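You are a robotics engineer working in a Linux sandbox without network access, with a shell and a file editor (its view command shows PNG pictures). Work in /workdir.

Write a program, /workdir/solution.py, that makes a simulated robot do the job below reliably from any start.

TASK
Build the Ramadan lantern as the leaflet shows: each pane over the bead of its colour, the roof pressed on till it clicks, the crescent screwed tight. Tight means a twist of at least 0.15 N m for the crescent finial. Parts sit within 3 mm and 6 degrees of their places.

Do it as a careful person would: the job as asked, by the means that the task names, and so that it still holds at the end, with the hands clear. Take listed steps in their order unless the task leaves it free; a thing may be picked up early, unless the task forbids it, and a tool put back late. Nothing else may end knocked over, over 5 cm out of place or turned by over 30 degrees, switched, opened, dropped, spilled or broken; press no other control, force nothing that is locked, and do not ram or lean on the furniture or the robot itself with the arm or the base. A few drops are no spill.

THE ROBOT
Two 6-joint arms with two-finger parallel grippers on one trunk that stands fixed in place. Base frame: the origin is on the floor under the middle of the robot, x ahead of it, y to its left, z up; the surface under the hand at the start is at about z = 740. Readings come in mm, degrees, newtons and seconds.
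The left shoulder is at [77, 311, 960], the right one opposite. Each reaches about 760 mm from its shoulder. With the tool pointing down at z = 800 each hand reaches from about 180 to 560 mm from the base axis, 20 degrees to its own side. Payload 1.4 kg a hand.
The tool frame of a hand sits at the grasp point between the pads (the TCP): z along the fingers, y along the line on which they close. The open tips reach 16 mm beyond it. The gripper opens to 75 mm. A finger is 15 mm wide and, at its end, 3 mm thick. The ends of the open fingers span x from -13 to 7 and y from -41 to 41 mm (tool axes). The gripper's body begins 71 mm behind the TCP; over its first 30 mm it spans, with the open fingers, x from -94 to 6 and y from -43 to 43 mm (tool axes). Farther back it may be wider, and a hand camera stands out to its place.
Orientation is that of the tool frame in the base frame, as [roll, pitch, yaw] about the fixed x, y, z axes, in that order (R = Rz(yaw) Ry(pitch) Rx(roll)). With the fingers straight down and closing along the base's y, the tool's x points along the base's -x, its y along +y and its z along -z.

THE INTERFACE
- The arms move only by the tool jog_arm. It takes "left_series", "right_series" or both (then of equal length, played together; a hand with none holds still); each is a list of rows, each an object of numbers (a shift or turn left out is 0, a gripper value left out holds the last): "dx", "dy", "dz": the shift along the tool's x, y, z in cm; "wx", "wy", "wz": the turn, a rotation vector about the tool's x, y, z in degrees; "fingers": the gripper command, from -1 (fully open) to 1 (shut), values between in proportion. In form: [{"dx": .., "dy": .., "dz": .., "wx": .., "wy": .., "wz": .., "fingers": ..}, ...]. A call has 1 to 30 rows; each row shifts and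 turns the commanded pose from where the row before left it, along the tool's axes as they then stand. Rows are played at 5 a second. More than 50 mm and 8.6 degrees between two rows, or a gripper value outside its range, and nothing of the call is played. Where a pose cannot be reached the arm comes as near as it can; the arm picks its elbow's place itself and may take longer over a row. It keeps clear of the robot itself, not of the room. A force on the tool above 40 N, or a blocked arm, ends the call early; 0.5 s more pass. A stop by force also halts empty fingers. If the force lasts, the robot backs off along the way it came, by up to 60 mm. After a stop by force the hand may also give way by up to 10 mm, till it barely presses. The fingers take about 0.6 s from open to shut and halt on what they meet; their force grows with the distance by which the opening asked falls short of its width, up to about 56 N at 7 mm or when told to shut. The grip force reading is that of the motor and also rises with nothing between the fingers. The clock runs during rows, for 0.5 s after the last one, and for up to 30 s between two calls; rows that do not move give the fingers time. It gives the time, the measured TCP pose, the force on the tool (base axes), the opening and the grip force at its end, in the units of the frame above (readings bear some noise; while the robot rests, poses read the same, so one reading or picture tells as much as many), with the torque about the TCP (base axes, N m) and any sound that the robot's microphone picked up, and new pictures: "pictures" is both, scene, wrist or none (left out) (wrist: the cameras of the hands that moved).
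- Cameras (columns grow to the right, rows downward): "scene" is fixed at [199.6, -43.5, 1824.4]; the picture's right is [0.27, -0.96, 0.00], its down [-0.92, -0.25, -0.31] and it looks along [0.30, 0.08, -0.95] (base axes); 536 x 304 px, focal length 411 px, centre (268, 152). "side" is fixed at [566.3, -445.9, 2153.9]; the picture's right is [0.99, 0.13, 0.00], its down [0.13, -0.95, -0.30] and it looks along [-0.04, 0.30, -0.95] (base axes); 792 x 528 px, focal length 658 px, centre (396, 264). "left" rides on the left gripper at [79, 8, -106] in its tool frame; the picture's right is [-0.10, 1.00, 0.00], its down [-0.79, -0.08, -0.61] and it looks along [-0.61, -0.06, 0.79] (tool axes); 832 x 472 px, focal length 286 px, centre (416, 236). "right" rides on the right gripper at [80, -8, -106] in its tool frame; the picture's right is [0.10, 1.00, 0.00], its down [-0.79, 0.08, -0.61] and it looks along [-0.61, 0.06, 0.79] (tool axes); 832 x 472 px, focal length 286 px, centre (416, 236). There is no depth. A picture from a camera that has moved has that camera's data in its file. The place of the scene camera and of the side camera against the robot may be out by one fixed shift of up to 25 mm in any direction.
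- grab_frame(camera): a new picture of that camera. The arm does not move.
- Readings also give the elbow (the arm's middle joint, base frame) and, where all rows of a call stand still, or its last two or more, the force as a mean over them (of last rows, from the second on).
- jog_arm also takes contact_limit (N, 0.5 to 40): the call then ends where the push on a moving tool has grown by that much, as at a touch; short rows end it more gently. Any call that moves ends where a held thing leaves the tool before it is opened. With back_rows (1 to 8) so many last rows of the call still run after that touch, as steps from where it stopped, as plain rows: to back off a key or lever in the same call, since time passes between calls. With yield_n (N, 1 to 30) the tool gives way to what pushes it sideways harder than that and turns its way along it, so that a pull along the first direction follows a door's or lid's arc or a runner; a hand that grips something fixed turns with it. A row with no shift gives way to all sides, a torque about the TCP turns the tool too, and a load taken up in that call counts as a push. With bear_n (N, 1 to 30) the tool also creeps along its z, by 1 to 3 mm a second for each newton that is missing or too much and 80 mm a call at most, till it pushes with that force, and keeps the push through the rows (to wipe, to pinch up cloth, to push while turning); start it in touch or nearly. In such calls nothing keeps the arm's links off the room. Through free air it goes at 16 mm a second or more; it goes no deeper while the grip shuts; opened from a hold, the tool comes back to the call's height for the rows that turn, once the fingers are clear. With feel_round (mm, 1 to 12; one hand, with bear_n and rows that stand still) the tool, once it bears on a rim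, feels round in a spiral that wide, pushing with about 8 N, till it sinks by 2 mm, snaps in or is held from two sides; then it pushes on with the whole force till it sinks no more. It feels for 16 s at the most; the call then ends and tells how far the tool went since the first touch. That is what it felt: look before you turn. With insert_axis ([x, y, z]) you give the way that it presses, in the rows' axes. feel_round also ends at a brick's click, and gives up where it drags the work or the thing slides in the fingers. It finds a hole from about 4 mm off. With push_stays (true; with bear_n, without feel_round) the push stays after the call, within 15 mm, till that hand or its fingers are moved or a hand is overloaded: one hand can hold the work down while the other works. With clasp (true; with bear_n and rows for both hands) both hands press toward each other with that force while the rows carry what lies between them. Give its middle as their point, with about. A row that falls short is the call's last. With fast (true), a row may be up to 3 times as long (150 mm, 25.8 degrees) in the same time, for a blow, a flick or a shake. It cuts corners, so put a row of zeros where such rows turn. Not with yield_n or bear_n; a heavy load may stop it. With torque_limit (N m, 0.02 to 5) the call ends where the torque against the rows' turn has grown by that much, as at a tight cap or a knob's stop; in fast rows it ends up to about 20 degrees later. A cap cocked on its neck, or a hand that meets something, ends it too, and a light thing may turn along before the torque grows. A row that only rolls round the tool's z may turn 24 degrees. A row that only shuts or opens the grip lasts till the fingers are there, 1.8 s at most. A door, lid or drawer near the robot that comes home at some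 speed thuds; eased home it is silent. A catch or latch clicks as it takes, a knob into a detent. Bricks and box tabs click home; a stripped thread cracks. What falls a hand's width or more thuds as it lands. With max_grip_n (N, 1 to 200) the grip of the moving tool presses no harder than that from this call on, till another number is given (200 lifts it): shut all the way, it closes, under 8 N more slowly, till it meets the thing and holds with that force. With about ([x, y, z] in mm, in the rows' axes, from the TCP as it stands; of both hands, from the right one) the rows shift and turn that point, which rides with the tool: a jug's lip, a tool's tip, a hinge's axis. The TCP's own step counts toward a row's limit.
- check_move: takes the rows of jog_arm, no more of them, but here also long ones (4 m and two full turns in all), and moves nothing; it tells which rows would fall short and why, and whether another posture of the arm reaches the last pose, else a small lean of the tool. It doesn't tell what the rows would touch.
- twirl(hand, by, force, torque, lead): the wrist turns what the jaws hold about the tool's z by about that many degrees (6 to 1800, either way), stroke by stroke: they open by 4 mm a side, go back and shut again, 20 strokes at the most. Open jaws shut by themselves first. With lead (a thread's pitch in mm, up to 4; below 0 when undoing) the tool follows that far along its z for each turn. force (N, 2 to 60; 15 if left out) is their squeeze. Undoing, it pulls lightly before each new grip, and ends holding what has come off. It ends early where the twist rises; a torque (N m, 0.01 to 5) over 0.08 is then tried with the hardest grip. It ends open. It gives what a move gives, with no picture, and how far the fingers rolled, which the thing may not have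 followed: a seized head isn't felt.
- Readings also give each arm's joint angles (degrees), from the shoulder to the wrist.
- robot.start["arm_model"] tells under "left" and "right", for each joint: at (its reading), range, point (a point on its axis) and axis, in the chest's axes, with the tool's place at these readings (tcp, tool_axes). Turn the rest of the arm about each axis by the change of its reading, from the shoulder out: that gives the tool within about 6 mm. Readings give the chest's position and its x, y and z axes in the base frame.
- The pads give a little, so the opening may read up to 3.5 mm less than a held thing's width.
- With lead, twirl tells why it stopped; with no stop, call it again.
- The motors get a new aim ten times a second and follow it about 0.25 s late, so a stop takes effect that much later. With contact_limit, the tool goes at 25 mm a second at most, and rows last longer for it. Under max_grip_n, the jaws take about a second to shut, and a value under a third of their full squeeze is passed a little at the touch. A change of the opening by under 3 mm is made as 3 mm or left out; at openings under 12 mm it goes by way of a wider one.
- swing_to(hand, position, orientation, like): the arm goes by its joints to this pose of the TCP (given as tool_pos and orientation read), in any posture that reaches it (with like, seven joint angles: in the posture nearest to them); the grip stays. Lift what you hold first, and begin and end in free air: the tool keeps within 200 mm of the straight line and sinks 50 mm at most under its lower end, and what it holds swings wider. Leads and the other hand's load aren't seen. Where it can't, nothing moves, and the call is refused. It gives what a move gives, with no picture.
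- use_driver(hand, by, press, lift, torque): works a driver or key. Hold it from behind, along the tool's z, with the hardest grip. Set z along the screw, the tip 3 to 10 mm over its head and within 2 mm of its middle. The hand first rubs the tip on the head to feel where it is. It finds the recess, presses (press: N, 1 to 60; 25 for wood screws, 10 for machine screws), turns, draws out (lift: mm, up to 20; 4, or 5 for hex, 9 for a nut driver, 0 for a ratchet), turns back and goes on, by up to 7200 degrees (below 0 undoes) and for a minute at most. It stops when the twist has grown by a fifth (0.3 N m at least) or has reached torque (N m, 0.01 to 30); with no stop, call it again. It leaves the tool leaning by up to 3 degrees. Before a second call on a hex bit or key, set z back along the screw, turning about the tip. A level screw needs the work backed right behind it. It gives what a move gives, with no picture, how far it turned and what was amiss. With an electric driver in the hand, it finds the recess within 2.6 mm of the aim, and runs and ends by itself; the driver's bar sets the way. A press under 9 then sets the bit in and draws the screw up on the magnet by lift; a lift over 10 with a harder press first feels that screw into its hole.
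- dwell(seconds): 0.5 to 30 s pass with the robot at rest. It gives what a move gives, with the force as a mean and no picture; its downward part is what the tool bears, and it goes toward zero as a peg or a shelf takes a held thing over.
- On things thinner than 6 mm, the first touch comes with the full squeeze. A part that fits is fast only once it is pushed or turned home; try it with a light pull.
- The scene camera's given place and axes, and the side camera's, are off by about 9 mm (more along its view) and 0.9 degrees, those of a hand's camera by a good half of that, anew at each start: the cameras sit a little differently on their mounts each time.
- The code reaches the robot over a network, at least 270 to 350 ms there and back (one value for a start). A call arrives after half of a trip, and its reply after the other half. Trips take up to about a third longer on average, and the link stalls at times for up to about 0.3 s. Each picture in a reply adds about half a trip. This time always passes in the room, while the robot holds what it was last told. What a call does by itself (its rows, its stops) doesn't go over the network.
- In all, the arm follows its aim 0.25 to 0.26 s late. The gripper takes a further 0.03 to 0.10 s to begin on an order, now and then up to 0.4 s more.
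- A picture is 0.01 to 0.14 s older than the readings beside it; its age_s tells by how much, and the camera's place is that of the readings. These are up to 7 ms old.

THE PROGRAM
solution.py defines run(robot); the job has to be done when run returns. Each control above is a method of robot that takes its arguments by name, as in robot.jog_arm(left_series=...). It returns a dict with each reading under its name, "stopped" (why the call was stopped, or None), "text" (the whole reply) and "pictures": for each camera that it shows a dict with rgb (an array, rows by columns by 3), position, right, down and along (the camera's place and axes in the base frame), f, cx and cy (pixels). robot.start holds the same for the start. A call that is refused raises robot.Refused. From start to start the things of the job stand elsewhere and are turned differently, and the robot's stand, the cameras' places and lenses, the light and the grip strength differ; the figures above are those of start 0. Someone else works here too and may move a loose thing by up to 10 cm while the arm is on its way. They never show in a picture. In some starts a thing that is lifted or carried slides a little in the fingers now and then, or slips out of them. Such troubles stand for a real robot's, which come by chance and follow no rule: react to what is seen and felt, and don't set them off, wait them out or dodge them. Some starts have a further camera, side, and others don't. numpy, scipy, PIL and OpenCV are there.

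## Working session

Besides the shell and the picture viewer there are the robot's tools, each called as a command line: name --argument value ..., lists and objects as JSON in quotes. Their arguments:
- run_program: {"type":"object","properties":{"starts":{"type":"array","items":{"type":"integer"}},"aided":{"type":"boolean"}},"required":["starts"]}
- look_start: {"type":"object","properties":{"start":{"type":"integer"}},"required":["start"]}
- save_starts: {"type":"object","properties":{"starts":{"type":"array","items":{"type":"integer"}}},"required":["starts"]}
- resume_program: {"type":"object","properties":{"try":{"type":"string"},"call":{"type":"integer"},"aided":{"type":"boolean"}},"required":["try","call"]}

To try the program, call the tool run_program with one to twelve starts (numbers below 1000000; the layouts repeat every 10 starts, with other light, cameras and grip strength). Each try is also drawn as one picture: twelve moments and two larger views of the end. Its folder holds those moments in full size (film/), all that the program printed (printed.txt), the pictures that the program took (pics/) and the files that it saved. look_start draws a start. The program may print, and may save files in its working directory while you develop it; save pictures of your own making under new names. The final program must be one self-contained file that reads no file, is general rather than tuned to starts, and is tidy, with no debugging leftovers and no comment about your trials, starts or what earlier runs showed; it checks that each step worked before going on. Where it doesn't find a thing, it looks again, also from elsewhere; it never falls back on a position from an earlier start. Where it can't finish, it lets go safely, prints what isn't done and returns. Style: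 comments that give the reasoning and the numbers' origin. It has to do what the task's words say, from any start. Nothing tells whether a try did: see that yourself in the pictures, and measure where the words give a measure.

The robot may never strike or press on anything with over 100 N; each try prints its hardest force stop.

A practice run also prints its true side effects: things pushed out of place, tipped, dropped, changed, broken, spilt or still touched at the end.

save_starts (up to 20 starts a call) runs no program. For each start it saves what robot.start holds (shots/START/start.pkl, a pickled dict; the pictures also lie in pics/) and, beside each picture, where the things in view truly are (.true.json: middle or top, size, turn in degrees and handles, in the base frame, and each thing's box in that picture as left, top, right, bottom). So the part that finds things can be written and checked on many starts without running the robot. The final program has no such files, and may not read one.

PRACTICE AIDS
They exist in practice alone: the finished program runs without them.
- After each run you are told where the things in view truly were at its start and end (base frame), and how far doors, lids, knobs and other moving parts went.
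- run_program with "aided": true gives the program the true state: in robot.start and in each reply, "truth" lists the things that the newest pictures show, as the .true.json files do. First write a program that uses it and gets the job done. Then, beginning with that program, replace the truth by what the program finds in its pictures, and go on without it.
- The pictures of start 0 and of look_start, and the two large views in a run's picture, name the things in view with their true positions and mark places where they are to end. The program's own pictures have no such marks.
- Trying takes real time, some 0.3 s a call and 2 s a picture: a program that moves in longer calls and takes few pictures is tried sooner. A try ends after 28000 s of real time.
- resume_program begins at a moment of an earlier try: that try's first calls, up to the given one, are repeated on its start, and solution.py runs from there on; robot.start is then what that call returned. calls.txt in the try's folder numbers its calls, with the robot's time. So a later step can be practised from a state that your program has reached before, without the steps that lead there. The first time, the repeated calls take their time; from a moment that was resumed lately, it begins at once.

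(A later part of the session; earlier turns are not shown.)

```bash
cd /workdir/dev; cat src/c_vision.py
```

```text
# ---------------------------------------------------------------- vision

# score: the share of the expected edges that are there, 0 to 1; count: how many edge points were in view;
# info: the inverse covariance of the pose, for steps in the thing's own axes.
Fit = namedtuple('Fit', 'pose score count info')
NO_FIT = Fit(None, 0.0, 0, None)
FAR_EDGE = 690  # beyond this x the arms take nothing, and the leaflet's drawings and the groceries begin


def best_fit(fits):
    return max(fits, key=lambda fit: fit.score, default=NO_FIT)


class View:
    """One wrist picture, with the camera's pose and the things known to stand in the way."""

    def __init__(self, picture, camera):
        self.rgb = picture['rgb']
        self.f = picture['f']
        self.centre = np.array([picture['cx'], picture['cy']]) - 0.5
        self.camera = camera
        self.blockers = []  # (shape, pose)
        self.maps = {}
        # Logarithms make an edge as strong in shadow as in light; the offset keeps dark grain down.
        # Brass on wood differs more in hue than in brightness, so two colour channels join in.
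        r, g, b = np.moveaxis(np.log(cv2.GaussianBlur(self.rgb.astype(np.float32), (0, 0), 0.6) + 18), 2, 0)
        self.tones = np.dstack([(r + g + b) / 3, 1.4 * (r - g), 1.2 * ((r + g) / 2 - b)])
        # Ratios of the channels hardly change with the light. The bounds lie midway between the materials;
        # wood, at up to 0.5 in redness and 0.45 of its yellowness, falls between brass and copper.
        # Glass lets its ground shine through: green turns olive over wood.
        r, g, b = np.moveaxis(np.log(cv2.GaussianBlur(self.rgb.astype(np.float32), (0, 0), 1.0) + 4), 2, 0)
        red, yellow = r - g, (r + g) / 2 - b
        self.paints = np.array([(red > 0.6) & (red > 0.75 * yellow),
                                (red < np.clip(0.35 * yellow - 0.33, -0.33, -0.08)) & (yellow > -0.3), yellow < -0.3,
                                (yellow > 0.85) & (red > -0.1) & (red < 0.37 * yellow),
                                (red > 0.57) & (red > 0.42 * yellow) & (red < 0.75 * yellow),
                                (abs(red - 0.08) < 0.15) & (abs(yellow - 0.25) < 0.35) & (g > 3.7)])

    def pixels(self, local):
        return local[..., :2] / local[..., 2:] * self.f + self.centre

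    def shows(self, points):
        """Which base-frame points are in the picture with nothing known in front of them."""
        local = apply(inverse(self.camera), points)
        u = self.pixels(local)
        shown = (local[:, 2] > 15) & (u > 2).all(1) & (u < np.array(self.rgb.shape[1::-1]) - 3).all(1)
        for shape, T in self.blockers:
            back = inverse(T)
            shown[shown] = ~shape.hides(apply(back, self.camera[:3, 3]), apply(back, points[shown]), 1.0)
        return shown

    def edges(self, shape, T, solid=True):
        """The visible edge points of a shape at pose T: own coordinates, pixels, pixel normals and tones."""
        seen = inverse(self.camera) @ T
        eye = inverse(seen)[:3, 3]
        marks = shape.edges(eye)
        marks = marks[self.shows(apply(T, marks[:, 0]))]
        if solid:
            marks = marks[~shape.hides(eye, marks[:, 0], -0.25)]
        return (marks[:, 0], *self.project(seen, marks), marks[:, 2])

    def project(self, seen, marks):
        u = self.pixels(apply(seen, marks[:, 0]))
        run = self.pixels(apply(seen, marks[:, 0] + 0.1 * marks[:, 1])) - u
        return u, np.c_[-run[:, 1], run[:, 0]] / (np.linalg.norm(run, axis=1)[:, None] + 1e-9)

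    def colours(self, shape, T):
        """For each spot of a shape that is in view: whether the picture has its colour there."""
        spots = shape.spots[self.shows(apply(T, shape.spots[:, :3]))]
        seen = inverse(self.camera) @ T
        spots = spots[~shape.hides(inverse(seen)[:3, 3], spots[:, :3], -0.25)]
        column, row = np.rint(self.pixels(apply(seen, spots[:, :3]))).astype(int).T
        return self.paints[spots[:, 3].astype(int), row, column]

    def share(self, shape, T):
        matches = self.colours(shape, T)
        return matches.sum() / max(len(matches), 4)

    def clutter(self, spot, radius):
        """The share of a patch of the table that is hidden or differs in hue from the rest of it."""
        points = np.array([apply(shift(*spot) @ rz(a), [r, 0, 0]) for r in np.linspace(8, radius, 6) for a in range(0, 360, 15)])
        shown = self.shows(points)
        if shown.mean() < 0.5:
            return 1.0
        column, row = np.rint(self.pixels(apply(inverse(self.camera), points[shown]))).astype(int).T
        hues = self.tones[row, column, 1:]
        return float((np.linalg.norm(hues - np.median(hues, axis=0), axis=1) > 0.3).mean() + 0.1 * (1 - shown.mean()))

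    def peaks(self, u, normals, tones, reach):
        """The four strongest edges along each normal: offsets in pixels and strengths from 0 to 1."""
        offsets = np.arange(-reach - 1, reach + 1.01, 0.5)
        across = u[:, None] + offsets[:, None] * normals[:, None]
        profile = 0
        for along in (-1.5, 0, 1.5):
            at = (across + along * normals[:, None, ::-1] * [1, -1]).astype(np.float32)
            profile = profile + cv2.remap(self.tones, at, None, cv2.INTER_CUBIC, borderMode=cv2.BORDER_REPLICATE) / 3
        change = profile[:, 2:] - profile[:, :-2]
        slope = np.where(tones.any(1)[:, None], np.einsum('nkj,nj->nk', change, tones), np.linalg.norm(change, axis=2))
        before, here, after = slope[:, :-2], slope[:, 1:-1], slope[:, 2:]
        tops = np.where((here > before) & (here >= after) & (here > 0), here, 0)
        best = np.argsort(-tops, 1)[:, :4]
        tops, before, here, after = (np.take_along_axis(v, best, 1) for v in (tops, before, here, after))
        between = 0.25 * (before - after) / np.minimum(before - 2 * here + after, -1e-6)
        return offsets[2:-2][best] + between, tops ** 2 / (tops ** 2 + 0.07 ** 2)  # grain stays under 0.07

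    def fit(self, shape, guess, spread=4.0, doubt=(10, 10, 10, 4, 4, 4), solid=True, pivot=np.eye(4)):
        """Pulls a shape onto the picture's edges, first from spread pixels away, then from ever nearer.

        doubt is how far the guess may be out, as a step in the axes of a pivot that is fixed to the thing.
        """
        scaled = np.array([amounts(inverse(pivot) @ step(x / 10) @ pivot) * 10 / doubt for x in np.eye(6)])
        T, prior = guess, scaled @ scaled.T
        for sigma in np.geomspace(spread, 0.9, 2 + int(2.2 * math.log(spread))):
            points, u, normals, tones = self.edges(shape, T, solid)
            if len(points) < 12:
                return NO_FIT
            offsets, strengths = self.peaks(u, normals, tones, max(3, round(2.5 * sigma)))
            for _ in range(4):
                seen = inverse(self.camera) @ T
                local = apply(seen, points)
                gaps = offsets - ((self.pixels(local) - u) * normals).sum(1)[:, None]
                pull = strengths * np.exp(-0.5 * (gaps / sigma) ** 2)
                total = pull.sum(1)
                error, weight = (pull * gaps).sum(1) / (total + 1e-9), total / (total + 0.2)
                rate = np.c_[normals, -(normals * local[:, :2]).sum(1) / local[:, 2]]
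                rate = rate * (self.f / local[:, 2:]) @ seen[:3, :3]
                # Neighbouring points err together, so each counts for a quarter.
                jacobian = np.c_[rate, np.radians(np.cross(points, rate))] / (2 * sigma)
                info = jacobian.T @ (jacobian * weight[:, None])
                drive = jacobian.T @ (weight * error) / (2 * sigma) - prior @ amounts(inverse(guess) @ T)
                T = T @ step(np.linalg.solve(info + prior, drive))
        return Fit(T, float(np.minimum(pull.max(1) / 0.8, 1).mean()), len(points), info)

    def refit(self, shape, guess, doubt, good, tries):
        """Fits from the guess and, unless that is good, from poses scattered within the doubt about its middle."""
        best, dice = self.fit(shape, guess, 4, doubt), np.random.default_rng(0)
        for _ in range(tries):
            if best.score > good:
                break
            start = guess @ about(shape.middle, step(dice.normal(0, 0.6, 6) * doubt))
            best = best_fit([best, self.fit(shape, start, 8, doubt)])
        return best

    def edge_map(self, tone):
        """For 16 directions and at half size: how much more a pixel lies near such an edge than its surroundings."""
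        if tone not in self.maps:
            smooth = cv2.GaussianBlur(self.tones, (0, 0), 0.8)
            gx, gy = (cv2.Sobel(smooth, cv2.CV_32F, *order) / 8 for order in ((1, 0), (0, 1)))
            maps = []
            for a in np.arange(16) * math.pi / 8:
                across, along = gx * math.cos(a) + gy * math.sin(a), gy * math.cos(a) - gx * math.sin(a)
                if any(tone):
                    slope = across @ np.float32(tone) - abs(along @ np.float32(tone))
                else:
                    slope = np.linalg.norm(across, axis=2) - np.linalg.norm(along, axis=2)
                slope = np.maximum(slope, 0) ** 2
                near = cv2.dilate(slope / (slope + 0.05 ** 2), np.ones((3, 3)))[::2, ::2]
                near = cv2.GaussianBlur(near, (0, 0), 0.8) - 0.8 * cv2.blur(near, (15, 15))
                maps.append(np.pad(near[1:-1, 1:-1], 1))
            self.maps[tone] = np.array(maps)
        return self.maps[tone]

    def search(self, shape, stances, around, radius, keep=8):
        """Likely poses of a shape: each stance (a pose with its middle over the origin) is slid over the table.

        Its outline is worked out once for each 60 mm square that has its colour, then only shifted in the picture.
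        """
        back, found = inverse(self.camera), []
        slides = np.mgrid[-30:30:2.5, -30:30:2.5].reshape(2, -1).T
        squares = 60.0 * np.arange(-round(radius / 60), round(radius / 60) + 1)
        paint = np.pad(self.paints[int(shape.spots[0, 3]), 2:-2, 2:-2], 2)[::2, ::2]

        def gather(maps, layers, u, moves):
            at = np.rint(u / 2).astype(np.int32)
            column, row = (np.clip(at[:, k, None] + moves[:, k], 0, maps.shape[-1 - k] - 1) for k in (0, 1))
            return maps.ravel()[(layers * maps.shape[-2] + row) * maps.shape[-1] + column].sum(0)

        for x, y in ((around[0] + x, around[1] + y) for x in squares for y in squares if math.hypot(x, y) < radius + 42):
            middle = apply(shift(x, y) @ stances[0], shape.middle)
            local = apply(back, middle + np.c_[slides, np.zeros(len(slides))])
            if local[:, 2].min() < 40:
                continue
            moves = np.rint((self.pixels(local) - self.pixels(apply(back, middle))) / 2).astype(np.int32)
            free = None
            for stance in stances:
                seen = back @ shift(x, y) @ stance
                eye, spots = inverse(seen)[:3, 3], shape.spots[shape.spots[:, 3] == shape.spots[0, 3], :3]
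                spots = spots[~shape.hides(eye, spots, -0.25)]
                painted = gather(paint, 0, self.pixels(apply(seen, spots)), moves) / max(len(spots), 4)
                if painted.max() < 0.35:
                    continue
                if free is None:
                    free = self.shows(apply(self.camera, local)) & (apply(self.camera, local)[:, 0] < FAR_EDGE)
                if not free.any():
                    break
                marks = shape.edges(eye)
                marks = marks[::1 + len(marks) // 200]
                marks = marks[~shape.hides(eye, marks[:, 0], -0.25)]
                u, normals = self.project(seen, marks)
                bins = np.rint(np.arctan2(normals[:, 1], normals[:, 0]) * 8 / math.pi).astype(np.int32)[:, None] % 16
                total = 0
                for tone in set(map(tuple, marks[:, 2])):
                    some = (marks[:, 2] == tone).all(1)
                    total = total + gather(self.edge_map(tone), bins[some], u[some], moves)
                total = free * (total / max(len(marks), 30) + 0.1) * np.minimum(painted, 0.7)
                found.append((total.max(), shift(*slides[total.argmax()] + (x, y)) @ stance))
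        return [T for _, T in sorted(found, key=lambda entry: -entry[0])[:keep]]
```

```bash
cd /workdir/dev; cat src/d_arm.py
```

```text
# ---------------------------------------------------------------- one arm

# Link sizes from robot.start["arm_model"]: the shoulder stands 20 off the first axis, the forearm is
# bent by 13.76 degrees, and the TCP lies 44.5 beside the last axis.
SHOULDER_OUT, UPPER_ARM, FOREARM, FOREARM_BEND, WRIST, HAND, TCP_ASIDE = 20, 264, 252.2, 13.76, 74, 166.1, 44.5
JOINT_MIDDLES, JOINT_SPANS = np.array([0, 30, 0, 0, 0, 0]), np.array([120, 88, 165, 88, 88, 118])
# Friction leaves each joint about this far behind its command (degrees, command less reading at rest).
FRICTION = np.array([0.22, 0.52, 0.46, 0.33, 0.28, 0.26])
STIFFNESS = np.array([80, 80, 80, 10, 10, 10])  # N m per radian, from the force and the lag when pressing
OPEN = 75.0
# The corners of the gripper's body, from the task, and of the camera's housing.
BULK = np.array([*itertools.product((-94, -44, 6), (-43, 0, 43), (-71, -101)),
                 *apply(shift(80, 0, -106) @ ry(-37.6), list(itertools.product((-24, 24), (-32, 0, 32), (-30, 4))))])


PAD = np.array([(-7, 0, 15), (5, 0, 15), (0, 0, 8), (0, 0, 0)])  # points between the pads, from the tips to the TCP


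def fingers(width):
    """Points on both fingers: first the eight corners of their tips, then some along their slanting edges."""
    outline = [(6, 0, 16), (-8, 0, 16), (6, 3, 16), (-8, 3, 16)]
    for z in range(-8, -60, -10):
        outline += [(0.66 * z - 18, 4, z), (9, 3, z), (9, 3 - 0.3 * z, z)]
    return np.array([(x, side * (y + width / 2), z) for x, y, z in outline for side in (1, -1)])


def off_stand(T):
    """How far the hand at T is ahead of the bound at which check_move begins to warn of the robot's body."""
    x, _, z = apply(T, BULK).T
    return (x + np.maximum(z - 900, 0)).min() - 150


class Arm:
    """Moves one hand by its true pose.

    Joints here are heading, shoulder, elbow, wrist pitch, wrist yaw and roll, with the same signs for both arms.
    """

    def __init__(self, robot, side):
        self.robot, self.side = robot, side
        self.left = 1 if side == 'left' else -1
        self.base = np.array([60.6, 300.0 * self.left, 960.0])
        right, along = unit([-0.0975 * self.left, 0.995, 0]), unit([-0.609, -0.0597 * self.left, 0.791])
        self.mount = axes(right, np.cross(along, right), along, [79.5, 8 * self.left, -106.5])
        self.errors = np.zeros(9)                   # see flex()
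        self.lag = np.array([-FRICTION, FRICTION])  # command less reading after a turn backward, and forward
        self.sightings = []
        self.part = None                            # what it holds
        self.gripped = self.held = None             # that part's pose in the tool's axes: as taken, and as last seen
        self.heard = ''
        self.read(robot.start)
        self.aim = self.reading

    # -- kinematics

    def pose_of(self, q):
        T = shift(*self.base) @ rz(q[0]) @ shift(SHOULDER_OUT) @ ry(q[1]) @ shift(0, 0, UPPER_ARM)
        T = T @ ry(q[2] - FOREARM_BEND) @ shift(0, 0, FOREARM) @ ry(q[3] + FOREARM_BEND) @ shift(0, 0, WRIST)
        return T @ rx(-q[4]) @ rz(q[5]) @ shift(TCP_ASIDE, 0, HAND)

    def joints_of(self, T):
        """The joints for a tool pose, and by how much the arm could stretch farther."""
        wrist = apply(T, [-TCP_ASIDE, 0, -HAND]) - self.base
        local = rz(-heading(wrist)) @ T
        yaw = math.degrees(math.asin(clamp(local[1, 2])))
        pitch = math.atan2(local[0, 2], local[2, 2]) % (2 * math.pi)
        out = math.hypot(*wrist[:2]) - SHOULDER_OUT - WRIST * math.sin(pitch)
        up = wrist[2] - WRIST * math.cos(pitch)
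        bend = math.acos(clamp((out ** 2 + up ** 2 - UPPER_ARM ** 2 - FOREARM ** 2) / (2 * UPPER_ARM * FOREARM)))
        lean = math.atan2(out, up) - math.atan2(FOREARM * math.sin(bend), UPPER_ARM + FOREARM * math.cos(bend))
        shoulder, elbow, pitch = math.degrees(lean), math.degrees(bend) + FOREARM_BEND, math.degrees(pitch)
        roll = heading((rx(yaw) @ ry(-pitch) @ local)[:, 0])
        q = np.array([heading(wrist), shoulder, elbow, pitch - shoulder - elbow, yaw, roll])
        return q, UPPER_ARM + FOREARM - math.hypot(out, up)

    def flex(self, q, errors):
        """True less read joints: an offset each, and a give that grows with gravity's lever."""
        upper, fore, hand = np.sin(np.radians([q[1], q[1] + q[2] - FOREARM_BEND, q[1] + q[2] + q[3]]))
        levers = np.array([0.6 * upper + 0.45 * fore + 0.15 * hand, 0.75 * fore + 0.25 * hand, hand])
        return errors[:6] + np.array([0, *errors[6:] * (levers - 0.6), 0, 0])

    def true_pose(self, q, errors=None):
        return self.pose_of(q + self.flex(q, self.errors if errors is None else errors))

    def joints_for(self, T):
        """What the joints read when the tool truly stands at T."""
        q = self.joints_of(T)[0]
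        return q - self.flex(q - self.flex(q, self.errors), self.errors)

    def room(self, T):
        """What is left at a true pose to the nearest limit: mm of stretch, degrees of a joint or mm to the stand."""
        q, stretch = self.joints_of(T)
        return min(stretch - 4, (JOINT_SPANS - abs(q - self.flex(q, self.errors) - JOINT_MIDDLES)).min(), off_stand(T))

    def ease(self, T):
        """How well a pose suits the arm; below zero it is out of reach."""
        room = self.room(T)
        return room if room < 2 else min(room, 20) * (1 - abs(self.joints_of(T)[0][4:]).sum() / 500)

    def jacobian(self, point, q):
        """How a point given in the tool's axes moves, in mm for a degree of each joint."""
        return np.array([apply(self.true_pose(q + d), point) - apply(self.true_pose(q - d), point) for d in np.eye(6) / 2]).T

    def big_joints(self, point, offset, q):
        """The step of the three big joints that moves a point of the tool by an offset."""
        rates = self.jacobian(point, q)[:, :3]
        return np.r_[np.linalg.solve(rates.T @ rates + np.eye(3), rates.T @ offset), 0, 0, 0]

    def nearest(self, T):
        """The joint readings for a true pose. Where a joint cannot go that far, the TCP still keeps its place."""
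        q, low, high = self.joints_for(T), JOINT_MIDDLES - JOINT_SPANS - 1.0, JOINT_MIDDLES + JOINT_SPANS + 1.0
        low[2] = FOREARM_BEND + 12  # short of the stretched elbow, where the arm's own solver falters
        if (np.clip(q, low, high) != q).any():
            for _ in range(5):
                q = np.clip(q, low, high)
                q += self.big_joints(ZERO, (T - self.true_pose(q))[:3, 3], q)
        return np.clip(q, low, high)

    @property
    def tool(self):
        return self.true_pose(self.q)

    @property
    def command(self):
        return self.joints_of(self.aim)[0]

    # -- talking to the robot

    def read(self, reply):
        roll, pitch, yaw = reply[self.side + '_orientation']
        self.reply = reply
        self.reading = shift(*reply[self.side + '_tool_pos']) @ rz(yaw) @ ry(pitch) @ rx(roll)
        self.q = self.joints_of(self.reading)[0]  # finer than the joint readings, which are rounded
        self.width = reply[self.side + '_width']
        self.heard += ' '.join(line for line in reply['text'].splitlines() if 'heard' in line)

    def regain_aim(self):
        """Rows are steps from the commanded pose, so where that is in doubt it is set anew to the measured one."""
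        self.aim = self.reading
        if 'now the measured' not in self.reply['text']:
            with contextlib.suppress(self.robot.Refused):
                self.read(self.robot.swing_to(hand=self.side, position=self.reply[self.side + '_tool_pos'],
                                              orientation=self.reply[self.side + '_orientation']))

    def play(self, commands, width=None, **options):
        """Sends joint commands as rows, 30 to a call. Returns whether a limit given in the options ended them."""
        for first in range(0, len(commands), 30):
            rows, aim = [], self.aim
            for pose in map(self.pose_of, commands[first:first + 30]):
                x = amounts(inverse(aim) @ pose) / [10, 10, 10, 1, 1, 1]
                rows.append(dict(zip(('dx', 'dy', 'dz', 'wx', 'wy', 'wz'), map(float, x))))
                aim = pose
            if width is not None:
                rows[0]['fingers'] = 1 - 2 * float(width) / OPEN
            sent = {name: value for name, value in options.items() if first + 30 >= len(commands) or name != 'pictures'}
            try:
                self.read(self.robot.jog_arm(**{self.side + '_series': rows}, **sent))
            except self.robot.Refused as refusal:
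                raise Failed(str(refusal)) from refusal
            self.aim = aim
            trouble = self.reply['stopped'] or ('out of reach' in self.reply['text'] and 'the arm fell short')
            if trouble:
                self.regain_aim()
                if 'amount asked' in trouble:
                    return True
                raise Failed(trouble)
            if self.part and self.width < self.part.width - 8:
                raise Failed('it slipped out of the fingers')
        return False

    def bridge(self, command, least=1):
        """Rows from the present command to this one; a row takes 50 mm and 8.6 degrees at most."""
        x = amounts(inverse(self.aim) @ self.pose_of(command))
        return list(np.linspace(self.command, command, 1 + least + int(max(norm(x[:3]) / 40, norm(x[3:]) / 7)))[1:])

    def follow(self, path, pace=1.0, **options):
        """Runs through a fine list of joint readings, leading each joint by its lag."""
        path = np.array([self.q, *path])
        poses = [self.pose_of(q) for q in path]
        moves = np.array([amounts(inverse(a) @ b) for a, b in zip(poses, poses[1:])])
        # A row is filled to about three quarters; the rest is left for the lead.
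        cost = np.maximum(np.linalg.norm(moves[:, :3], axis=1) / 34, np.linalg.norm(moves[:, 3:], axis=1) / 6.5)
        along = np.r_[0, np.cumsum(cost / pace + 1e-6)]
        # Slower rows at both ends keep the soft arm from swinging.
        speeds = np.r_[0.45, np.ones(max(0, math.ceil(along[-1] - 0.75))), 0.3]
        times = np.r_[0, np.cumsum(speeds)] / speeds.sum() * along[-1]
        rows = np.array([np.interp(times, along, joint) for joint in path.T]).T
        lead, commands, aim = np.clip(self.command - self.q, *self.lag), [], self.aim
        for before, after in zip(rows, rows[1:]):
            lead = np.where(abs(after - before) > 0.02, np.where(after > before, *self.lag[::-1]), lead)
            commands += self.bridge(after + lead)
            self.aim = self.pose_of(commands[-1])
        self.aim = aim
        stopped = self.play(commands + commands[-1:] * ('pictures' in options), **options)
        if not stopped and pace > 0.35:  # slower moves may end in touch; the others tell how far gravity drags
            missed = np.where(np.ptp(path, axis=0) > 1.5, path[-1] - self.q, 0)
            self.lag += 0.3 * np.clip(missed, -0.6, 0.6)
        return stopped

    def go(self, *targets, **options):
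        """Straight lines through true tool poses; the wrist turns by its joints, so it never winds up."""
        path, q, points = [], self.q, self.points()
        for target in targets:
            if self.room(target) < -1:
                raise Failed('a pose is out of reach')
            start, end = self.true_pose(q), self.joints_for(target)
            lows = [apply(T, points)[:, 2].min() for T in (start, target)]
            for f in np.linspace(0, 1, 13)[1:-1]:
                T = self.true_pose(q + f * (end - q))
                T[:3, 3] = (start + f * (target - start))[:3, 3]
                # As the hand turns, none of its corners may dip or swing toward the stand.
                T[2, 3] += max(0, np.interp(f, (0, 1), lows) - apply(T, points)[:, 2].min())
                T[0, 3] += max(0, -1 - off_stand(T))
                path.append(self.nearest(T))
            path.append(end)
            q = end
        return self.follow(path, **options)

    def hold(self, **options):
        self.play([self.command], **options)

    def nudge(self, point, offset):
        """Moves a point of the tool a few mm by the three big joints alone, as the wrist's float in their friction.

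        The step counts from the readings, so against something firm it builds up little force.
        """
        move = self.big_joints(point, offset, self.q)
        turning, way = abs(move) > 0.05, (move > 0).astype(int)
        aim = self.q + move
        self.play(self.bridge(np.where(turning, aim + self.lag[way, range(6)], self.command), 2))
        self.lag[way, range(6)] += np.where(turning, 0.45 * np.clip(aim - self.q, -0.5, 0.5), 0)
        self.lag = self.lag.mean(0) + np.outer([-1, 1], np.clip((self.lag[1] - self.lag[0]) / 2, 0.08, 0.9))

    def settle(self, point, target, within=0.7):
        """Brings a point of the tool onto a target in free air; its height matters less."""
        for _ in range(6):
            error = target - apply(self.tool, point)
            error[2] -= np.clip(error[2], -1, 1)
            if norm(error) < within:
                return
            self.nudge(point, error)

    def sink(self, point, target):
        """Lowers a point of the tool in steps, steering it over the target. Returns how far above that it ends."""
        lag, gaps = self.lag.copy(), []
        for _ in range(16):
            error = target - apply(self.tool, point)
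            gaps.append(-error[2])
            if gaps[-1] < 0.8 or (len(gaps) > 3 and gaps[-4] - gaps[-1] < 1.2):
                break
            self.nudge(point, np.clip(error - 0.5 * UP, [-2, -2, -3], 2))
        self.lag = lag  # what was learnt in touch does not hold in free air
        return gaps[-1]

    def press(self, point, force):
        """Builds up a force at a point of the tool by commanding each joint as far ahead as its spring needs."""
        torque = np.degrees(self.jacobian(point, self.q)).T @ force / 1000
        self.play(self.bridge(self.q + self.lag.mean(0) + np.degrees(torque / STIFFNESS), 3))

    def let_go(self, width):
        self.part = None
        self.hold(width=width)

    def check_load(self):
        """Gives the fingers time to shut. If the part is gone they open again, as they may have caught it by a stud."""
        self.read(self.robot.dwell(seconds=1.5))
        if self.width < self.part.width - 8:
            self.let_go(self.part.opening)

    def points(self):
        """Points all round the hand and its load, in the tool's axes."""
        load = apply(self.held, self.part.shape.marks[::4, 0]) if self.part else ZERO[None]
        return np.r_[BULK, fingers(OPEN), load]

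    # -- the hand's camera

    def view(self):
        """The newest picture from where the hand stands, taking one if the last reply had none."""
        if self.side not in (self.reply.get('pictures') or {}):
            self.reply['pictures'] = self.robot.grab_frame(camera=self.side)['pictures']
        view = View(self.reply['pictures'][self.side], self.tool @ self.mount)
        view.blockers.append((hand_shape(self.width), self.tool))
        return view

    def find_camera(self):
        """The camera sits up to a centimetre off its given place; the fingers in its picture tell where."""
        for width in (50, 30, None):
            view, hand = self.view(), hand_shape(self.width)
            view.blockers = []
            starts = [shift(x, y, z) for x in (-4, 4) for y in (-5, 0, 5) for z in (-5, 5)]
            fit = best_fit(view.fit(hand, self.tool @ s, 8, (6, 6, 6, 0.4, 0.4, 0.4), solid=False) for s in starts)
            if fit.score > 0.7:
                self.mount = inverse(fit.pose) @ view.camera
                return
            self.hold(width=width)
        print(f'The {self.side} fingers do not show clearly; going by the given place of their camera.')

    def calibrate(self, seen, info, group):
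        """Refits the joints' errors with one more sighting of the frame, which stands level on the table.

        seen is its pose against the camera; sightings of one group show it at the same place.
        """
        noise = np.linalg.inv(info + 1e-6 * np.eye(6)) + np.diag([1, 1, 1, 0.06, 0.06, 0.06])
        self.sightings.append((self.q, self.mount @ seen, np.linalg.cholesky(np.linalg.inv(noise)).T, group))
        places = {g: self.true_pose(q) @ T for q, T, _, g in self.sightings}

        def misfit(x):
            out = [x[:9] / [0.5, 2, 2, 2.5, 2.5, 2.5, 1.5, 1.5, 1.5]]  # the task gives 2 to 6 degrees in all
            for q, T, weight, g in self.sightings:
                dx, dy, yaw = x[9:].reshape(-1, 3)[list(places).index(g)]
                level = shift(places[g][0, 3] + dx, places[g][1, 3] + dy, TABLE) @ rz(heading(places[g][:, 0]) + yaw)
                out.append(weight @ amounts(inverse(level) @ self.true_pose(q, x[:9]) @ T))
            return np.concatenate(out)

        self.errors = least_squares(misfit, np.r_[self.errors, np.zeros(3 * len(places))], loss='soft_l1',
                                    f_scale=2, ftol=1e-3).x[:9]
```

```bash
cd /workdir/dev; sed -n 1,400p src/e_job.py
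```

```text
# ---------------------------------------------------------------- the parts

ROUND = tuple(range(0, 360, 15))


def stances(shape, height, yaws=(0,), tilts=(0,), rolls=(0,)):
    """Poses of a shape with its middle over the origin, so high above the table."""
    return [shift(0, 0, TABLE + height) @ rz(yaw) @ ry(tilt) @ rz(roll) @ shift(*-shape.middle)
            for yaw in yaws for tilt in tilts for roll in rolls]


@dataclass(eq=False)
class Part:
    shape: Shape
    side: int               # 1 or -1: whether it is looked for on the left or on the right first
    rests: list             # (shape as it shows, stances, doubt): first as it is laid out, then as it may fall
    grips: tuple            # the TCP's height on it, best first
    width: float            # what the fingers read on it
    opening: float
    force: float
    pitches: tuple          # of the tool against its axis, as suit it best; 180 is straight down
    entry: float            # its foot's height in the lantern where it first has to fit
    bite: float = 9         # how far below that it is surely in
    fence: float = 0        # the height in the lantern that the fingertips must stay above
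    turns: tuple = ROUND    # about its axis, that leave it the same
    sides: tuple = ROUND    # from which it can be gripped


# The boards are 12 thick. Loose parts lie on them, beside them or across an edge, so they are sought at half that.
LOOSE = (8, 8, 8, 20, 20, 25)
CANDLE_PART = Part(CANDLE, 1, [(HELD_UP_CANDLE, stances(CANDLE, 55), (8, 8, 8, 4, 4, 1)),
                               (CANDLE, stances(CANDLE, 16, ROUND, (90,)) + stances(CANDLE, 30, ROUND[::2], (65,)), LOOSE)],
                   grips=(76,), width=19.5, opening=44, force=15, pitches=(160,), entry=46)
# A pane is taken by the upper corners of its rim, which stand over the posts till it is three quarters in.
PANE_PARTS = {colour: Part(pane, 1, [(RACKED_PANES[colour], stances(pane, 63, range(0, 180, 12)), (8, 8, 8, 4, 4, 8)),
                                     (pane, stances(pane, 8, ROUND, (90,), (90,)) + stances(pane, 30, ROUND, (65,), (90,))
                                      + stances(pane, 48, ROUND, (35,), (90,)), LOOSE)],
                           grips=(100, 84), width=51, opening=68, force=20, pitches=(155,), entry=POST_TOP,
                           fence=POST_TOP + 3, turns=(0, 180), sides=(90, 270)) for colour, pane in PANES.items()}
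ROOF_PART = Part(ROOF, -1, [(ROOF, stances(ROOF, 65, range(0, 60, 8)), (15, 15, 15, 8, 8, 8)),
                            (ROOF, stances(ROOF, 32, ROUND, (118,), (0, 30)), LOOSE)],
                 grips=(58,), width=46.5, opening=70, force=200, pitches=(165,), entry=POST_TOP, bite=5, turns=ROUND[::4])
DOME_PART = Part(DOME, -1, [(DOME, stances(DOME, 29) + stances(DOME, 29, ROUND[::3], (21,)), (8, 8, 8, 12, 12, 1)),
                            (DOME, stances(DOME, 31, ROUND[::2], (70, 110, 150)), (8, 8, 8, 20, 20, 1))],
                 grips=(19,), width=55.5, opening=75, force=25, pitches=(150,), entry=ROOF_SEAT + STUD_TIP)
FINIAL_PART = Part(FINIAL, -1, [(FINIAL, stances(FINIAL, 15, range(0, 360, 20), (90, 112), (0, 55, 90, 125)), LOOSE),
                                (FINIAL, stances(FINIAL, 33, ROUND[:12:2]), LOOSE)],
                   grips=(8,), width=23.6, opening=46, force=40, pitches=(110, 250), entry=ROOF_SEAT + STUD_TIP)


# ---------------------------------------------------------------- the job

CLUTTER = TABLE + 130  # nothing that is laid out stands higher than the frame's posts
# Where the left arm looks for things; the right arm's places mirror them. The table stands between two walls,
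# so none of them takes the wrist farther out than the hands are at the start.
STATIONS = ((490, 330), (520, 400), (500, 150), (320, 220), (350, 380), (590, 300), (420, 0))
# Here, with one face toward the left shoulder, that arm reaches all six faces and both arms reach the crescent.
WORKPLACE = shift(303, 18, TABLE) @ rz(40)
LIFT, HOVER = 35, 20  # clear of the rack's slots, which are 20 deep; and over the place where a part enters
SECOND_AIMS = ((0, 0), (0, 0), (1.6, 0), (-1.6, 0), (0, 1.4), (0, -1.4), (3, 0), (-3, 0))


def outlook(target, distance, azimuth, elevation):
    """The tool pose whose camera sees a point from so far, in the part of its picture that the fingers leave free."""
    return shift(*target) @ rz(azimuth) @ ry(90 + elevation) @ shift(0, 0, -distance) @ ry(17) @ shift(-80, 0, 106)


def higher(T, rise):
    return shift(0, 0, rise) @ T


class Job:
    def __init__(self, robot):
        self.left, self.right = Arm(robot, 'left'), Arm(robot, 'right')
        self.arm = self.right            # the one at work; the other is parked
        self.lantern = copy.copy(FRAME)  # grows as parts are put on
        self.top = POST_TOP
        self.frame = None                # where the lantern stands
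        self.stand = 0                   # counts its moves
        self.beads = np.zeros((3, 3))    # how often each pair of faces showed each colour
        self.last_place = None           # where the part in work was last known to be
        self.lay = None                  # how it lay when it was taken

    # -- getting about

    def raised(self, T, height):
        """T with hand and load above a height, drawn back and tipped as far as the arm needs to reach that."""
        arm, points = self.arm, self.arm.points()
        if apply(T, points)[:, 2].min() > height:
            return T
        outward, q, ways = unit([*(T[:2, 3] - arm.base[:2]), 0]), arm.joints_of(T)[0], []
        for eased in (1, 0.85, 0.7, 0.4):  # a wrist near its limits is straightened on the way
            start = axes(*arm.pose_of(q * [1, 1, 1, 1, eased, eased])[:3, :3].T, T[:3, 3])
            for back, tip in itertools.product((0, 40, 80, 130), (0, 10, -15, 20, -30, 30, 45)):
                way = shift(*-outward * back) @ about(T[:3, 3], turn(*np.cross(outward, UP) * tip)) @ start
                ways.append(higher(way, height - apply(way, points)[:, 2].min()))
                if arm.room(ways[-1]) > 4:
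                    return ways[-1]
        return max(ways, key=arm.room)

    def travel(self, target, **options):
        """Goes up, across and down to a pose."""
        height = CLUTTER
        if self.frame is not None:
            line = np.linspace(self.arm.tool[:2, 3], target[:2, 3], 20)
            if np.linalg.norm(line - self.frame[:2, 3], axis=1).min() < 220:  # the hand reaches 130 about its TCP
                height = max(height, TABLE + self.top)
        self.arm.go(self.raised(self.arm.tool, height + 18), self.raised(target, height + 18), target, **options)

    def park(self):
        self.travel(shift(260, 1.2 * self.arm.base[1], 1030) @ ry(160))

    def use(self, arm):
        if arm is not self.arm:
            self.park()
            self.arm = arm

    def gap(self, T, points):
        """How near points of the tool at T come to the lantern."""
        return np.inf if self.frame is None else self.lantern.gaps(apply(inverse(self.frame) @ T, points)).min()

    def view(self):
        """The newest picture of the arm at work; a part in its fingers is measured in it."""
        arm, view = self.arm, self.arm.view()
        if arm.part:
            # It may have slid down, or swung about the line of the grip.
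            starts = [higher(arm.tool @ ry(swung) @ arm.gripped, -slid) for slid in (0, 8) for swung in (0, -7, 7, -16, 16, -28, 28)]
            fits = [view.fit(arm.part.shape, T, 5, (1.5, 1.5, 1.5, 2, 5, 3), pivot=inverse(T) @ arm.tool) for T in starts]
            fit = best_fit(f for f in fits if f.count > 0.7 * fits[0].count)
            if fit.score < fits[0].score + 0.05:
                fit = fits[0]
            if fit.score > 0.5:
                arm.held = inverse(arm.tool) @ fit.pose
                if fit is not fits[0]:
                    arm.gripped = arm.held
            log('held', fit.score, fit.count, fit is fits[0], amounts(arm.held @ inverse(arm.gripped)))
            view.blockers.append((arm.part.shape, arm.tool @ arm.held))
        return view

    def look_at(self, point, distance, azimuth=0.0, elevation=55):
        """Takes a picture of a point, as nearly from the side asked as reach and the things about allow."""
        arm, points = self.arm, self.arm.points()
        changes = sorted(itertools.product((0, 30, 60, 100, 150), (0, -12, 12, -24, 24, 35), (0, 0.3, 0.6, 1)),
                         key=lambda change: change[0] / 60 + abs(change[1]) / 12 + change[2] * (abs(azimuth) + 1) / 20)
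        for farther, steeper, less in changes:
            T = outlook(point, distance + farther, heading(point - arm.base) + azimuth * (1 - less), elevation + steeper)
            if arm.part:  # the load fills the picture's middle
                T = T @ shift(0, 0.4 * distance * arm.left, 0)
            if arm.room(T) > 6 and apply(T, points)[:, 2].min() > CLUTTER + 10 and self.gap(T, points) > 30:
                self.travel(T, width=None if arm.part else 6, pictures='wrist')
                return self.view()
        return None

    # -- the frame

    def level(self, T):
        """A seen pose of the lantern stood upright on the table. Its top, where the work is, keeps its place."""
        return shift(*apply(T, self.top * UP)[:2], TABLE) @ rz(heading(T[:, 0]))

    def find_lantern(self, view, guess, radius=120):
        """The lantern in a picture: at the guess, or else wherever it has been moved within the radius."""
        fit = view.refit(self.lantern, guess, (8, 8, 8, 2, 2, 3), good=0.72, tries=4)
        if fit.score < 0.72 or fit.count < 100:
            poses = view.search(self.lantern, stances(FRAME, POST_TOP / 2, range(0, 60, 6)), guess[:2, 3], radius)
            fits = [view.fit(self.lantern, T, 6, (20, 20, 20, 5, 5, 6)) for T in poses]
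            found = best_fit(f for f in fits if f.count > 150 and angle(f.pose[:3, 2], UP) < 10)
            if found.score > max(0.64, fit.score + 0.05):
                # Its edges look the same every 60 degrees; beads and panes tell the faces apart.
                turns = [found.pose @ rz(a) for a in range(0, 360, 60)]
                pose = max(turns, key=lambda T: view.colours(self.lantern, T).sum() - angle(T[:3, 0], guess[:3, 0]) / 90)
                fit = view.fit(self.lantern, pose, 1.5)
        log('lantern', fit.score, fit.count, '' if fit.pose is None else show(fit.pose))
        if fit.score < 0.6 or fit.count < 100:
            return NO_FIT
        if self.frame is not None and norm(fit.pose[:2, 3] - self.frame[:2, 3]) > 25:
            self.moved()
        self.frame = self.level(fit.pose)
        return fit

    def follow_lantern(self, view):
        """The lantern's pose as a near picture shows it. With little of it in view, its last place counts for much."""
        fit = view.fit(self.lantern, self.frame, 4, (3.5, 3.5, 2.5, 0.8, 0.8, 1.5), pivot=shift(0, 0, self.top))
        log('follow', fit.score, fit.count, '' if fit.pose is None else show(fit.pose))
        if fit.count < 100:
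            return fit.pose if fit.score > 0.65 else self.frame
        if fit.score < 0.65:
            stand, fit = self.stand, self.find_lantern(view, self.frame)
            if fit.pose is None:
                self.seek_lantern()
            if fit.pose is None or stand != self.stand:
                raise Failed('the lantern is not where it was')
        self.frame = self.level(fit.pose)
        return fit.pose

    def moved(self):
        self.stand += 1
        self.beads[:] = 0

    def seek_lantern(self):
        """Looks for the lantern from well above, first where it last stood, then all over the table's middle."""
        places = [] if self.frame is None else [self.frame[:2, 3]]
        for place in places + [(490, -50), (380, -50), (480, -200), (480, 120), (330, -150), (580, -50)]:
            point = np.array([*place, TABLE + 60])
            view = self.look_at(point, 380, 0, 50)
            guess = shift(*place, TABLE) if self.frame is None else self.frame
            if view and self.find_lantern(view, guess, 200).score > 0.64:
                return
        raise Failed('the lantern frame was not found')

    def sight(self, azimuth, elevation, distance):
        """One more view of the frame, to learn the arm's errors and the beads' colours."""
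        arm, view = self.arm, self.look_at(apply(self.frame, FRAME.middle), distance, azimuth, elevation)
        fit = self.find_lantern(view, self.frame) if view else NO_FIT
        if fit.pose is None:
            return self.seek_lantern()
        view.blockers.append((self.lantern, fit.pose))
        for face, colour in itertools.product(range(6), range(3)):
            self.beads[face % 3, colour] += view.share(bead(GLASS[colour]), fit.pose @ rz(60 * face))
        seen = inverse(view.camera) @ fit.pose
        arm.calibrate(seen, fit.info, self.stand)
        self.frame = self.level(arm.tool @ arm.mount @ seen)
        log('errors', arm.errors, show(arm.tool @ arm.mount @ seen))

    def astray(self):
        """How far the frame stands from the workplace, and the turn that it lacks."""
        return norm((WORKPLACE - self.frame)[:3, 3]), wrap(heading(WORKPLACE[:, 0]) - heading(self.frame[:, 0]), 60)

    def draw_frame(self):
        """Pulls the frame by a post to the workplace.

        The fingers close across one face, between its outer lip and the next face's inner one. That is
        the post's narrowest width, 15, so it does not twist in them.
        """
        arm, pull = self.arm, (WORKPLACE - self.frame)[:3, 3]
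        goal = shift(*pull) @ self.frame @ rz(self.astray()[1])

        def merit(grasp):
            T = self.frame @ grasp
            return min(arm.room(T), arm.room(higher(T, 45)), arm.room(goal @ grasp), self.gap(T, BULK), 12) \
                - 0.1 * angle(pull, T[:3, 3] - apply(self.frame, 112 * UP)) - 0.1 * angle(T[:3, 2], -UP)

        grasp = max((rz(face) @ shift(x, 49.5, 112) @ rz(way) @ ry(pitch) for face in range(0, 360, 60)
                     for x in (27, -27) for way in (0, 180) for pitch in range(135, 171, 5)), key=merit)
        log('merit', merit(grasp))
        self.travel(higher(self.frame @ grasp, 45), width=42, pictures='wrist')
        target = self.follow_lantern(self.view()) @ grasp
        arm.go(higher(target, 35), pace=0.4)
        arm.settle(ZERO, target[:3, 3] + 35 * UP, 2)
        arm.go(target, pace=0.3)
        arm.hold(width=0, max_grip_n=200)
        try:
            if not 11 < arm.width < 19:
                raise Failed('the post was missed')
            held, end = inverse(arm.tool) @ self.frame, goal @ inverse(self.frame) @ arm.tool
            # Pulled flat, so high up, it would tip; an upward pull takes load off its leading edge.
            arm.go(higher(arm.tool, 12), higher(end, 12), pace=0.34)
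            arm.go(end, pace=0.2)
            self.frame = self.level(arm.tool @ held)
        finally:
            self.moved()
            arm.let_go(42)
            arm.go(higher(arm.tool, 45))

    def bring_frame(self):
        for leeway in (1, 1, 1.5, 2):
            if (np.abs(self.astray()) < leeway * np.array([20, 12])).all():
                return
            with self.retrying('bringing the frame near'):
                self.draw_frame()
            self.sight(0, 55, 280)

    def set_up_frame(self):
        """Finds the frame, brings it in reach and returns the first of the two opposite faces for each colour."""
        self.use(self.right)
        self.seek_lantern()
        for view in ((0, 50, 300), (-45, 45, 280), (40, 60, 280)):
            self.sight(*view)
        self.bring_frame()
        for view in ((-60, 45, 280), (50, 65, 260), (10, 35, 300)):
            self.sight(*view)
        self.use(self.left)
        for count, view in enumerate(((0, 50, 330), (60, 45, 280), (-50, 65, 260), (20, 70, 230)) * 2):
            self.sight(*view)
            totals = sorted((self.beads[order, range(3)].sum(), order) for order in itertools.permutations(range(3)))
            if count >= 3 and totals[-1][0] > totals[-2][0] + 1.5:
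                log('beads', self.beads.round(1).tolist())
                return dict(zip(GLASS, totals[-1][1]))
        raise Failed('the beads could not be told apart')

    # -- finding a part

    def spot(self, part, place, radius, fallen, known=None):
        """The part's best fit in the newest picture, near a place; known is a pose that it was seen in before."""
        view, fits = self.arm.view(), []
        view.blockers.append((self.lantern, self.frame))
        for shape, poses, doubt in part.rests[:1 + fallen]:
            starts = view.search(shape, poses, place, radius, 12)
            if known is not None and min(angle(T[:3, 2], known[:3, 2]) for T in poses) < 40:
                starts += [known, *view.search(shape, [shift(*-np.array(place)) @ known], place, radius, 1)]
            for fit in (view.fit(shape, T, 6, doubt) for T in starts):
                middle = apply(fit.pose, shape.middle) if fit.count >= 45 else None
                if middle is not None and TABLE - 25 < middle[2] < TABLE + 100 and norm((middle - self.frame[:3, 3])[:2]) > 70:
                    fits.append(fit._replace(score=fit.score * min(1, view.share(shape, fit.pose) / 0.45) * min(1, fit.count / 70)
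                                             - (known is not None) * max(0, norm(middle[:2] - place) - 25) / 100))
        # Of two panes the nearer one comes first: it can be gripped more steeply, as the nearer face needs.
        good = [fit for fit in fits if fit.score > 0.8 and known is None and part.fence]
        if good:
            nearest = min(norm(fit.pose[:3, 3] - self.arm.base) for fit in good)
            fits = [fit for fit in good if norm(fit.pose[:3, 3] - self.arm.base) < nearest + 20]
        fit = best_fit(fits)
        if fit.score > 0 and (part.fence or part is CANDLE_PART):
            fit = fit._replace(pose=self.right_way_up(view, part, fit.pose, known))
        log('spot', part.shape.name, fit.score, fit.count, '' if fit.pose is None else show(fit.pose))
        return fit

    def right_way_up(self, view, part, pose, known):
        """A fallen candle's top is where the wick shows. A pane's is whichever end is higher, or else the farther one."""
        def merit(T):
            kept = 0 if known is None else T[:3, 2] @ known[:3, 2]
            if part.fence:
                return T[:3, 2] @ (4 * UP + unit(T[:3, 3] - self.arm.base)) + 0.3 * kept
            wick = view.fit(WICK, T, 1.5, (0.5, 0.5, 0.5, 0.2, 0.2, 0.2))
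            log('wick', wick.score, wick.count)
            return (wick.score if wick.count else 0.4) + 0.07 * kept + 3 * (T[2, 2] > 0.9)

        return max(pose, pose @ about(part.shape.middle, ry(180)), key=merit)

    def hunt(self, part):
        """Searches the table till a nearer look confirms the part. The arm that found it is then the one at work."""
        hint = self.last_place
        side = part.side if hint is None else hint[1]
        for turn_round, arm in enumerate((self.left, self.right)[::1 if side > 0 else -1] * 2):
            self.use(arm)
            fallen = hint is not None or turn_round > 1
            for place in [hint] * (hint is not None and turn_round == 0) + [(x, y * arm.left) for x, y in STATIONS]:
                view = self.look_at(np.array([*place, TABLE + 30]), 330)
                fit = self.spot(part, place, 240, fallen) if view else NO_FIT
                if fit.score > 0.5:
                    middle = apply(fit.pose, part.shape.middle)
                    if self.look_at(middle, 220, 0, 60):
                        fit = self.spot(part, middle[:2], 0, fallen, fit.pose)
                    if fit.score > 0.65:
                        return fit.pose
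        raise Lost('it was not found')

    # -- choosing a grasp

    def release(self, part, seat, held):
        """How well the arm manages to put a part in a seat, and how far above the seat it lets go."""
        T, hand = self.frame @ seat @ inverse(held), np.r_[BULK, fingers(part.opening)[8:], fingers(part.width)[8:]]
        entering = self.arm.ease(higher(T, part.entry + HOVER - seat[2, 3]))
        least = max(0, part.fence - apply(seat @ inverse(held), fingers(part.width))[:, 2].min())
        # A pane that is 25 in slides down its grooves by itself, but the less it falls the better.
        for rise in np.arange(least, max(least + 1, part.fence - seat[2, 3] - 28), 16):
            merit = min(entering, self.arm.ease(higher(T, rise)), 20 - 0.3 * (rise - least))
            if merit > 0:
                merit = min(merit, 2 * self.gap(higher(T, rise), hand) - 6)
            if merit > 3 or entering < 0:
                break
        return merit, rise

    def best_turn(self, part, seat, held):
        """Of the turns in which the part fits its seat, the one that the arm manages best, and how well."""
        return max(((self.release(part, seat @ rz(a), held)[0], seat @ rz(a)) for a in part.turns), key=lambda entry: entry[0])

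    def plan(self, part, pose, seat, placings, like=None):
        """The grasp, in the part's axes, that suits both where it lies and its seat, and its merit.

        Below zero it serves for taking only. placings keeps what was worked out for the seat.
        """
        arm, options = self.arm, []
        floor = apply(pose, part.shape.marks[:, 0])[:, 2].min()
        first = heading(pose[2]) if part.turns is ROUND else 0  # a round part can be gripped dead level
        hand = np.r_[BULK, fingers(part.opening)]
        for grip, side, pitch in itertools.product(part.grips, part.sides, range(50, 311, 5)):
            grasp = shift(0, 0, grip) @ rz(first + side) @ ry(pitch)
            T = pose @ grasp
            if T[2, 2] > -0.6:
                continue
            # The tips reach 16 beyond the TCP, so on a low part the hand stays back.
            back = max(0, (floor + 1.5 - apply(T, fingers(part.opening))[:, 2].min()) / -T[2, 2])
            low, drawn = T @ shift(0, 0, -back), grasp @ shift(0, 0, -back)
            if apply(low, BULK)[:, 2].min() < max(floor + 20, T[2, 3] + 10) or arm.room(low) < 2:
                continue
            if part.shape.gaps(apply(drawn, PAD)).min() > 0.8 or part.shape.gaps(apply(drawn, np.r_[BULK, fingers(part.width)[8:]])).min() < 0:
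                continue
            if norm((low - self.frame)[:2, 3]) < 250 and min(self.gap(higher(low, rise), hand) for rise in (0, 45, 90)) < 5:
                continue
            cost = 0.15 * min(abs(pitch - best) for best in part.pitches) + 0.4 * back + 4 * part.grips.index(grip)
            if like is not None:
                cost += 0.1 * min(30, norm(amounts(inverse(like) @ T)[3:]))
            options.append((min(arm.ease(low), arm.ease(higher(low, 45))), cost, (grip, side % part.turns[1], pitch), grasp, drawn))
        best = (-np.inf, None)
        for taking, cost, key, grasp, drawn in sorted(options, key=lambda option: option[1] - option[0]):
            if taking > 0 and 50 + taking - cost > best[0]:
                if key not in placings:
                    placings[key] = self.best_turn(part, seat, inverse(grasp))[0]
                merit = 50 + min(taking, placings[key]) - cost if placings[key] > 2 else taking - cost - 20
```

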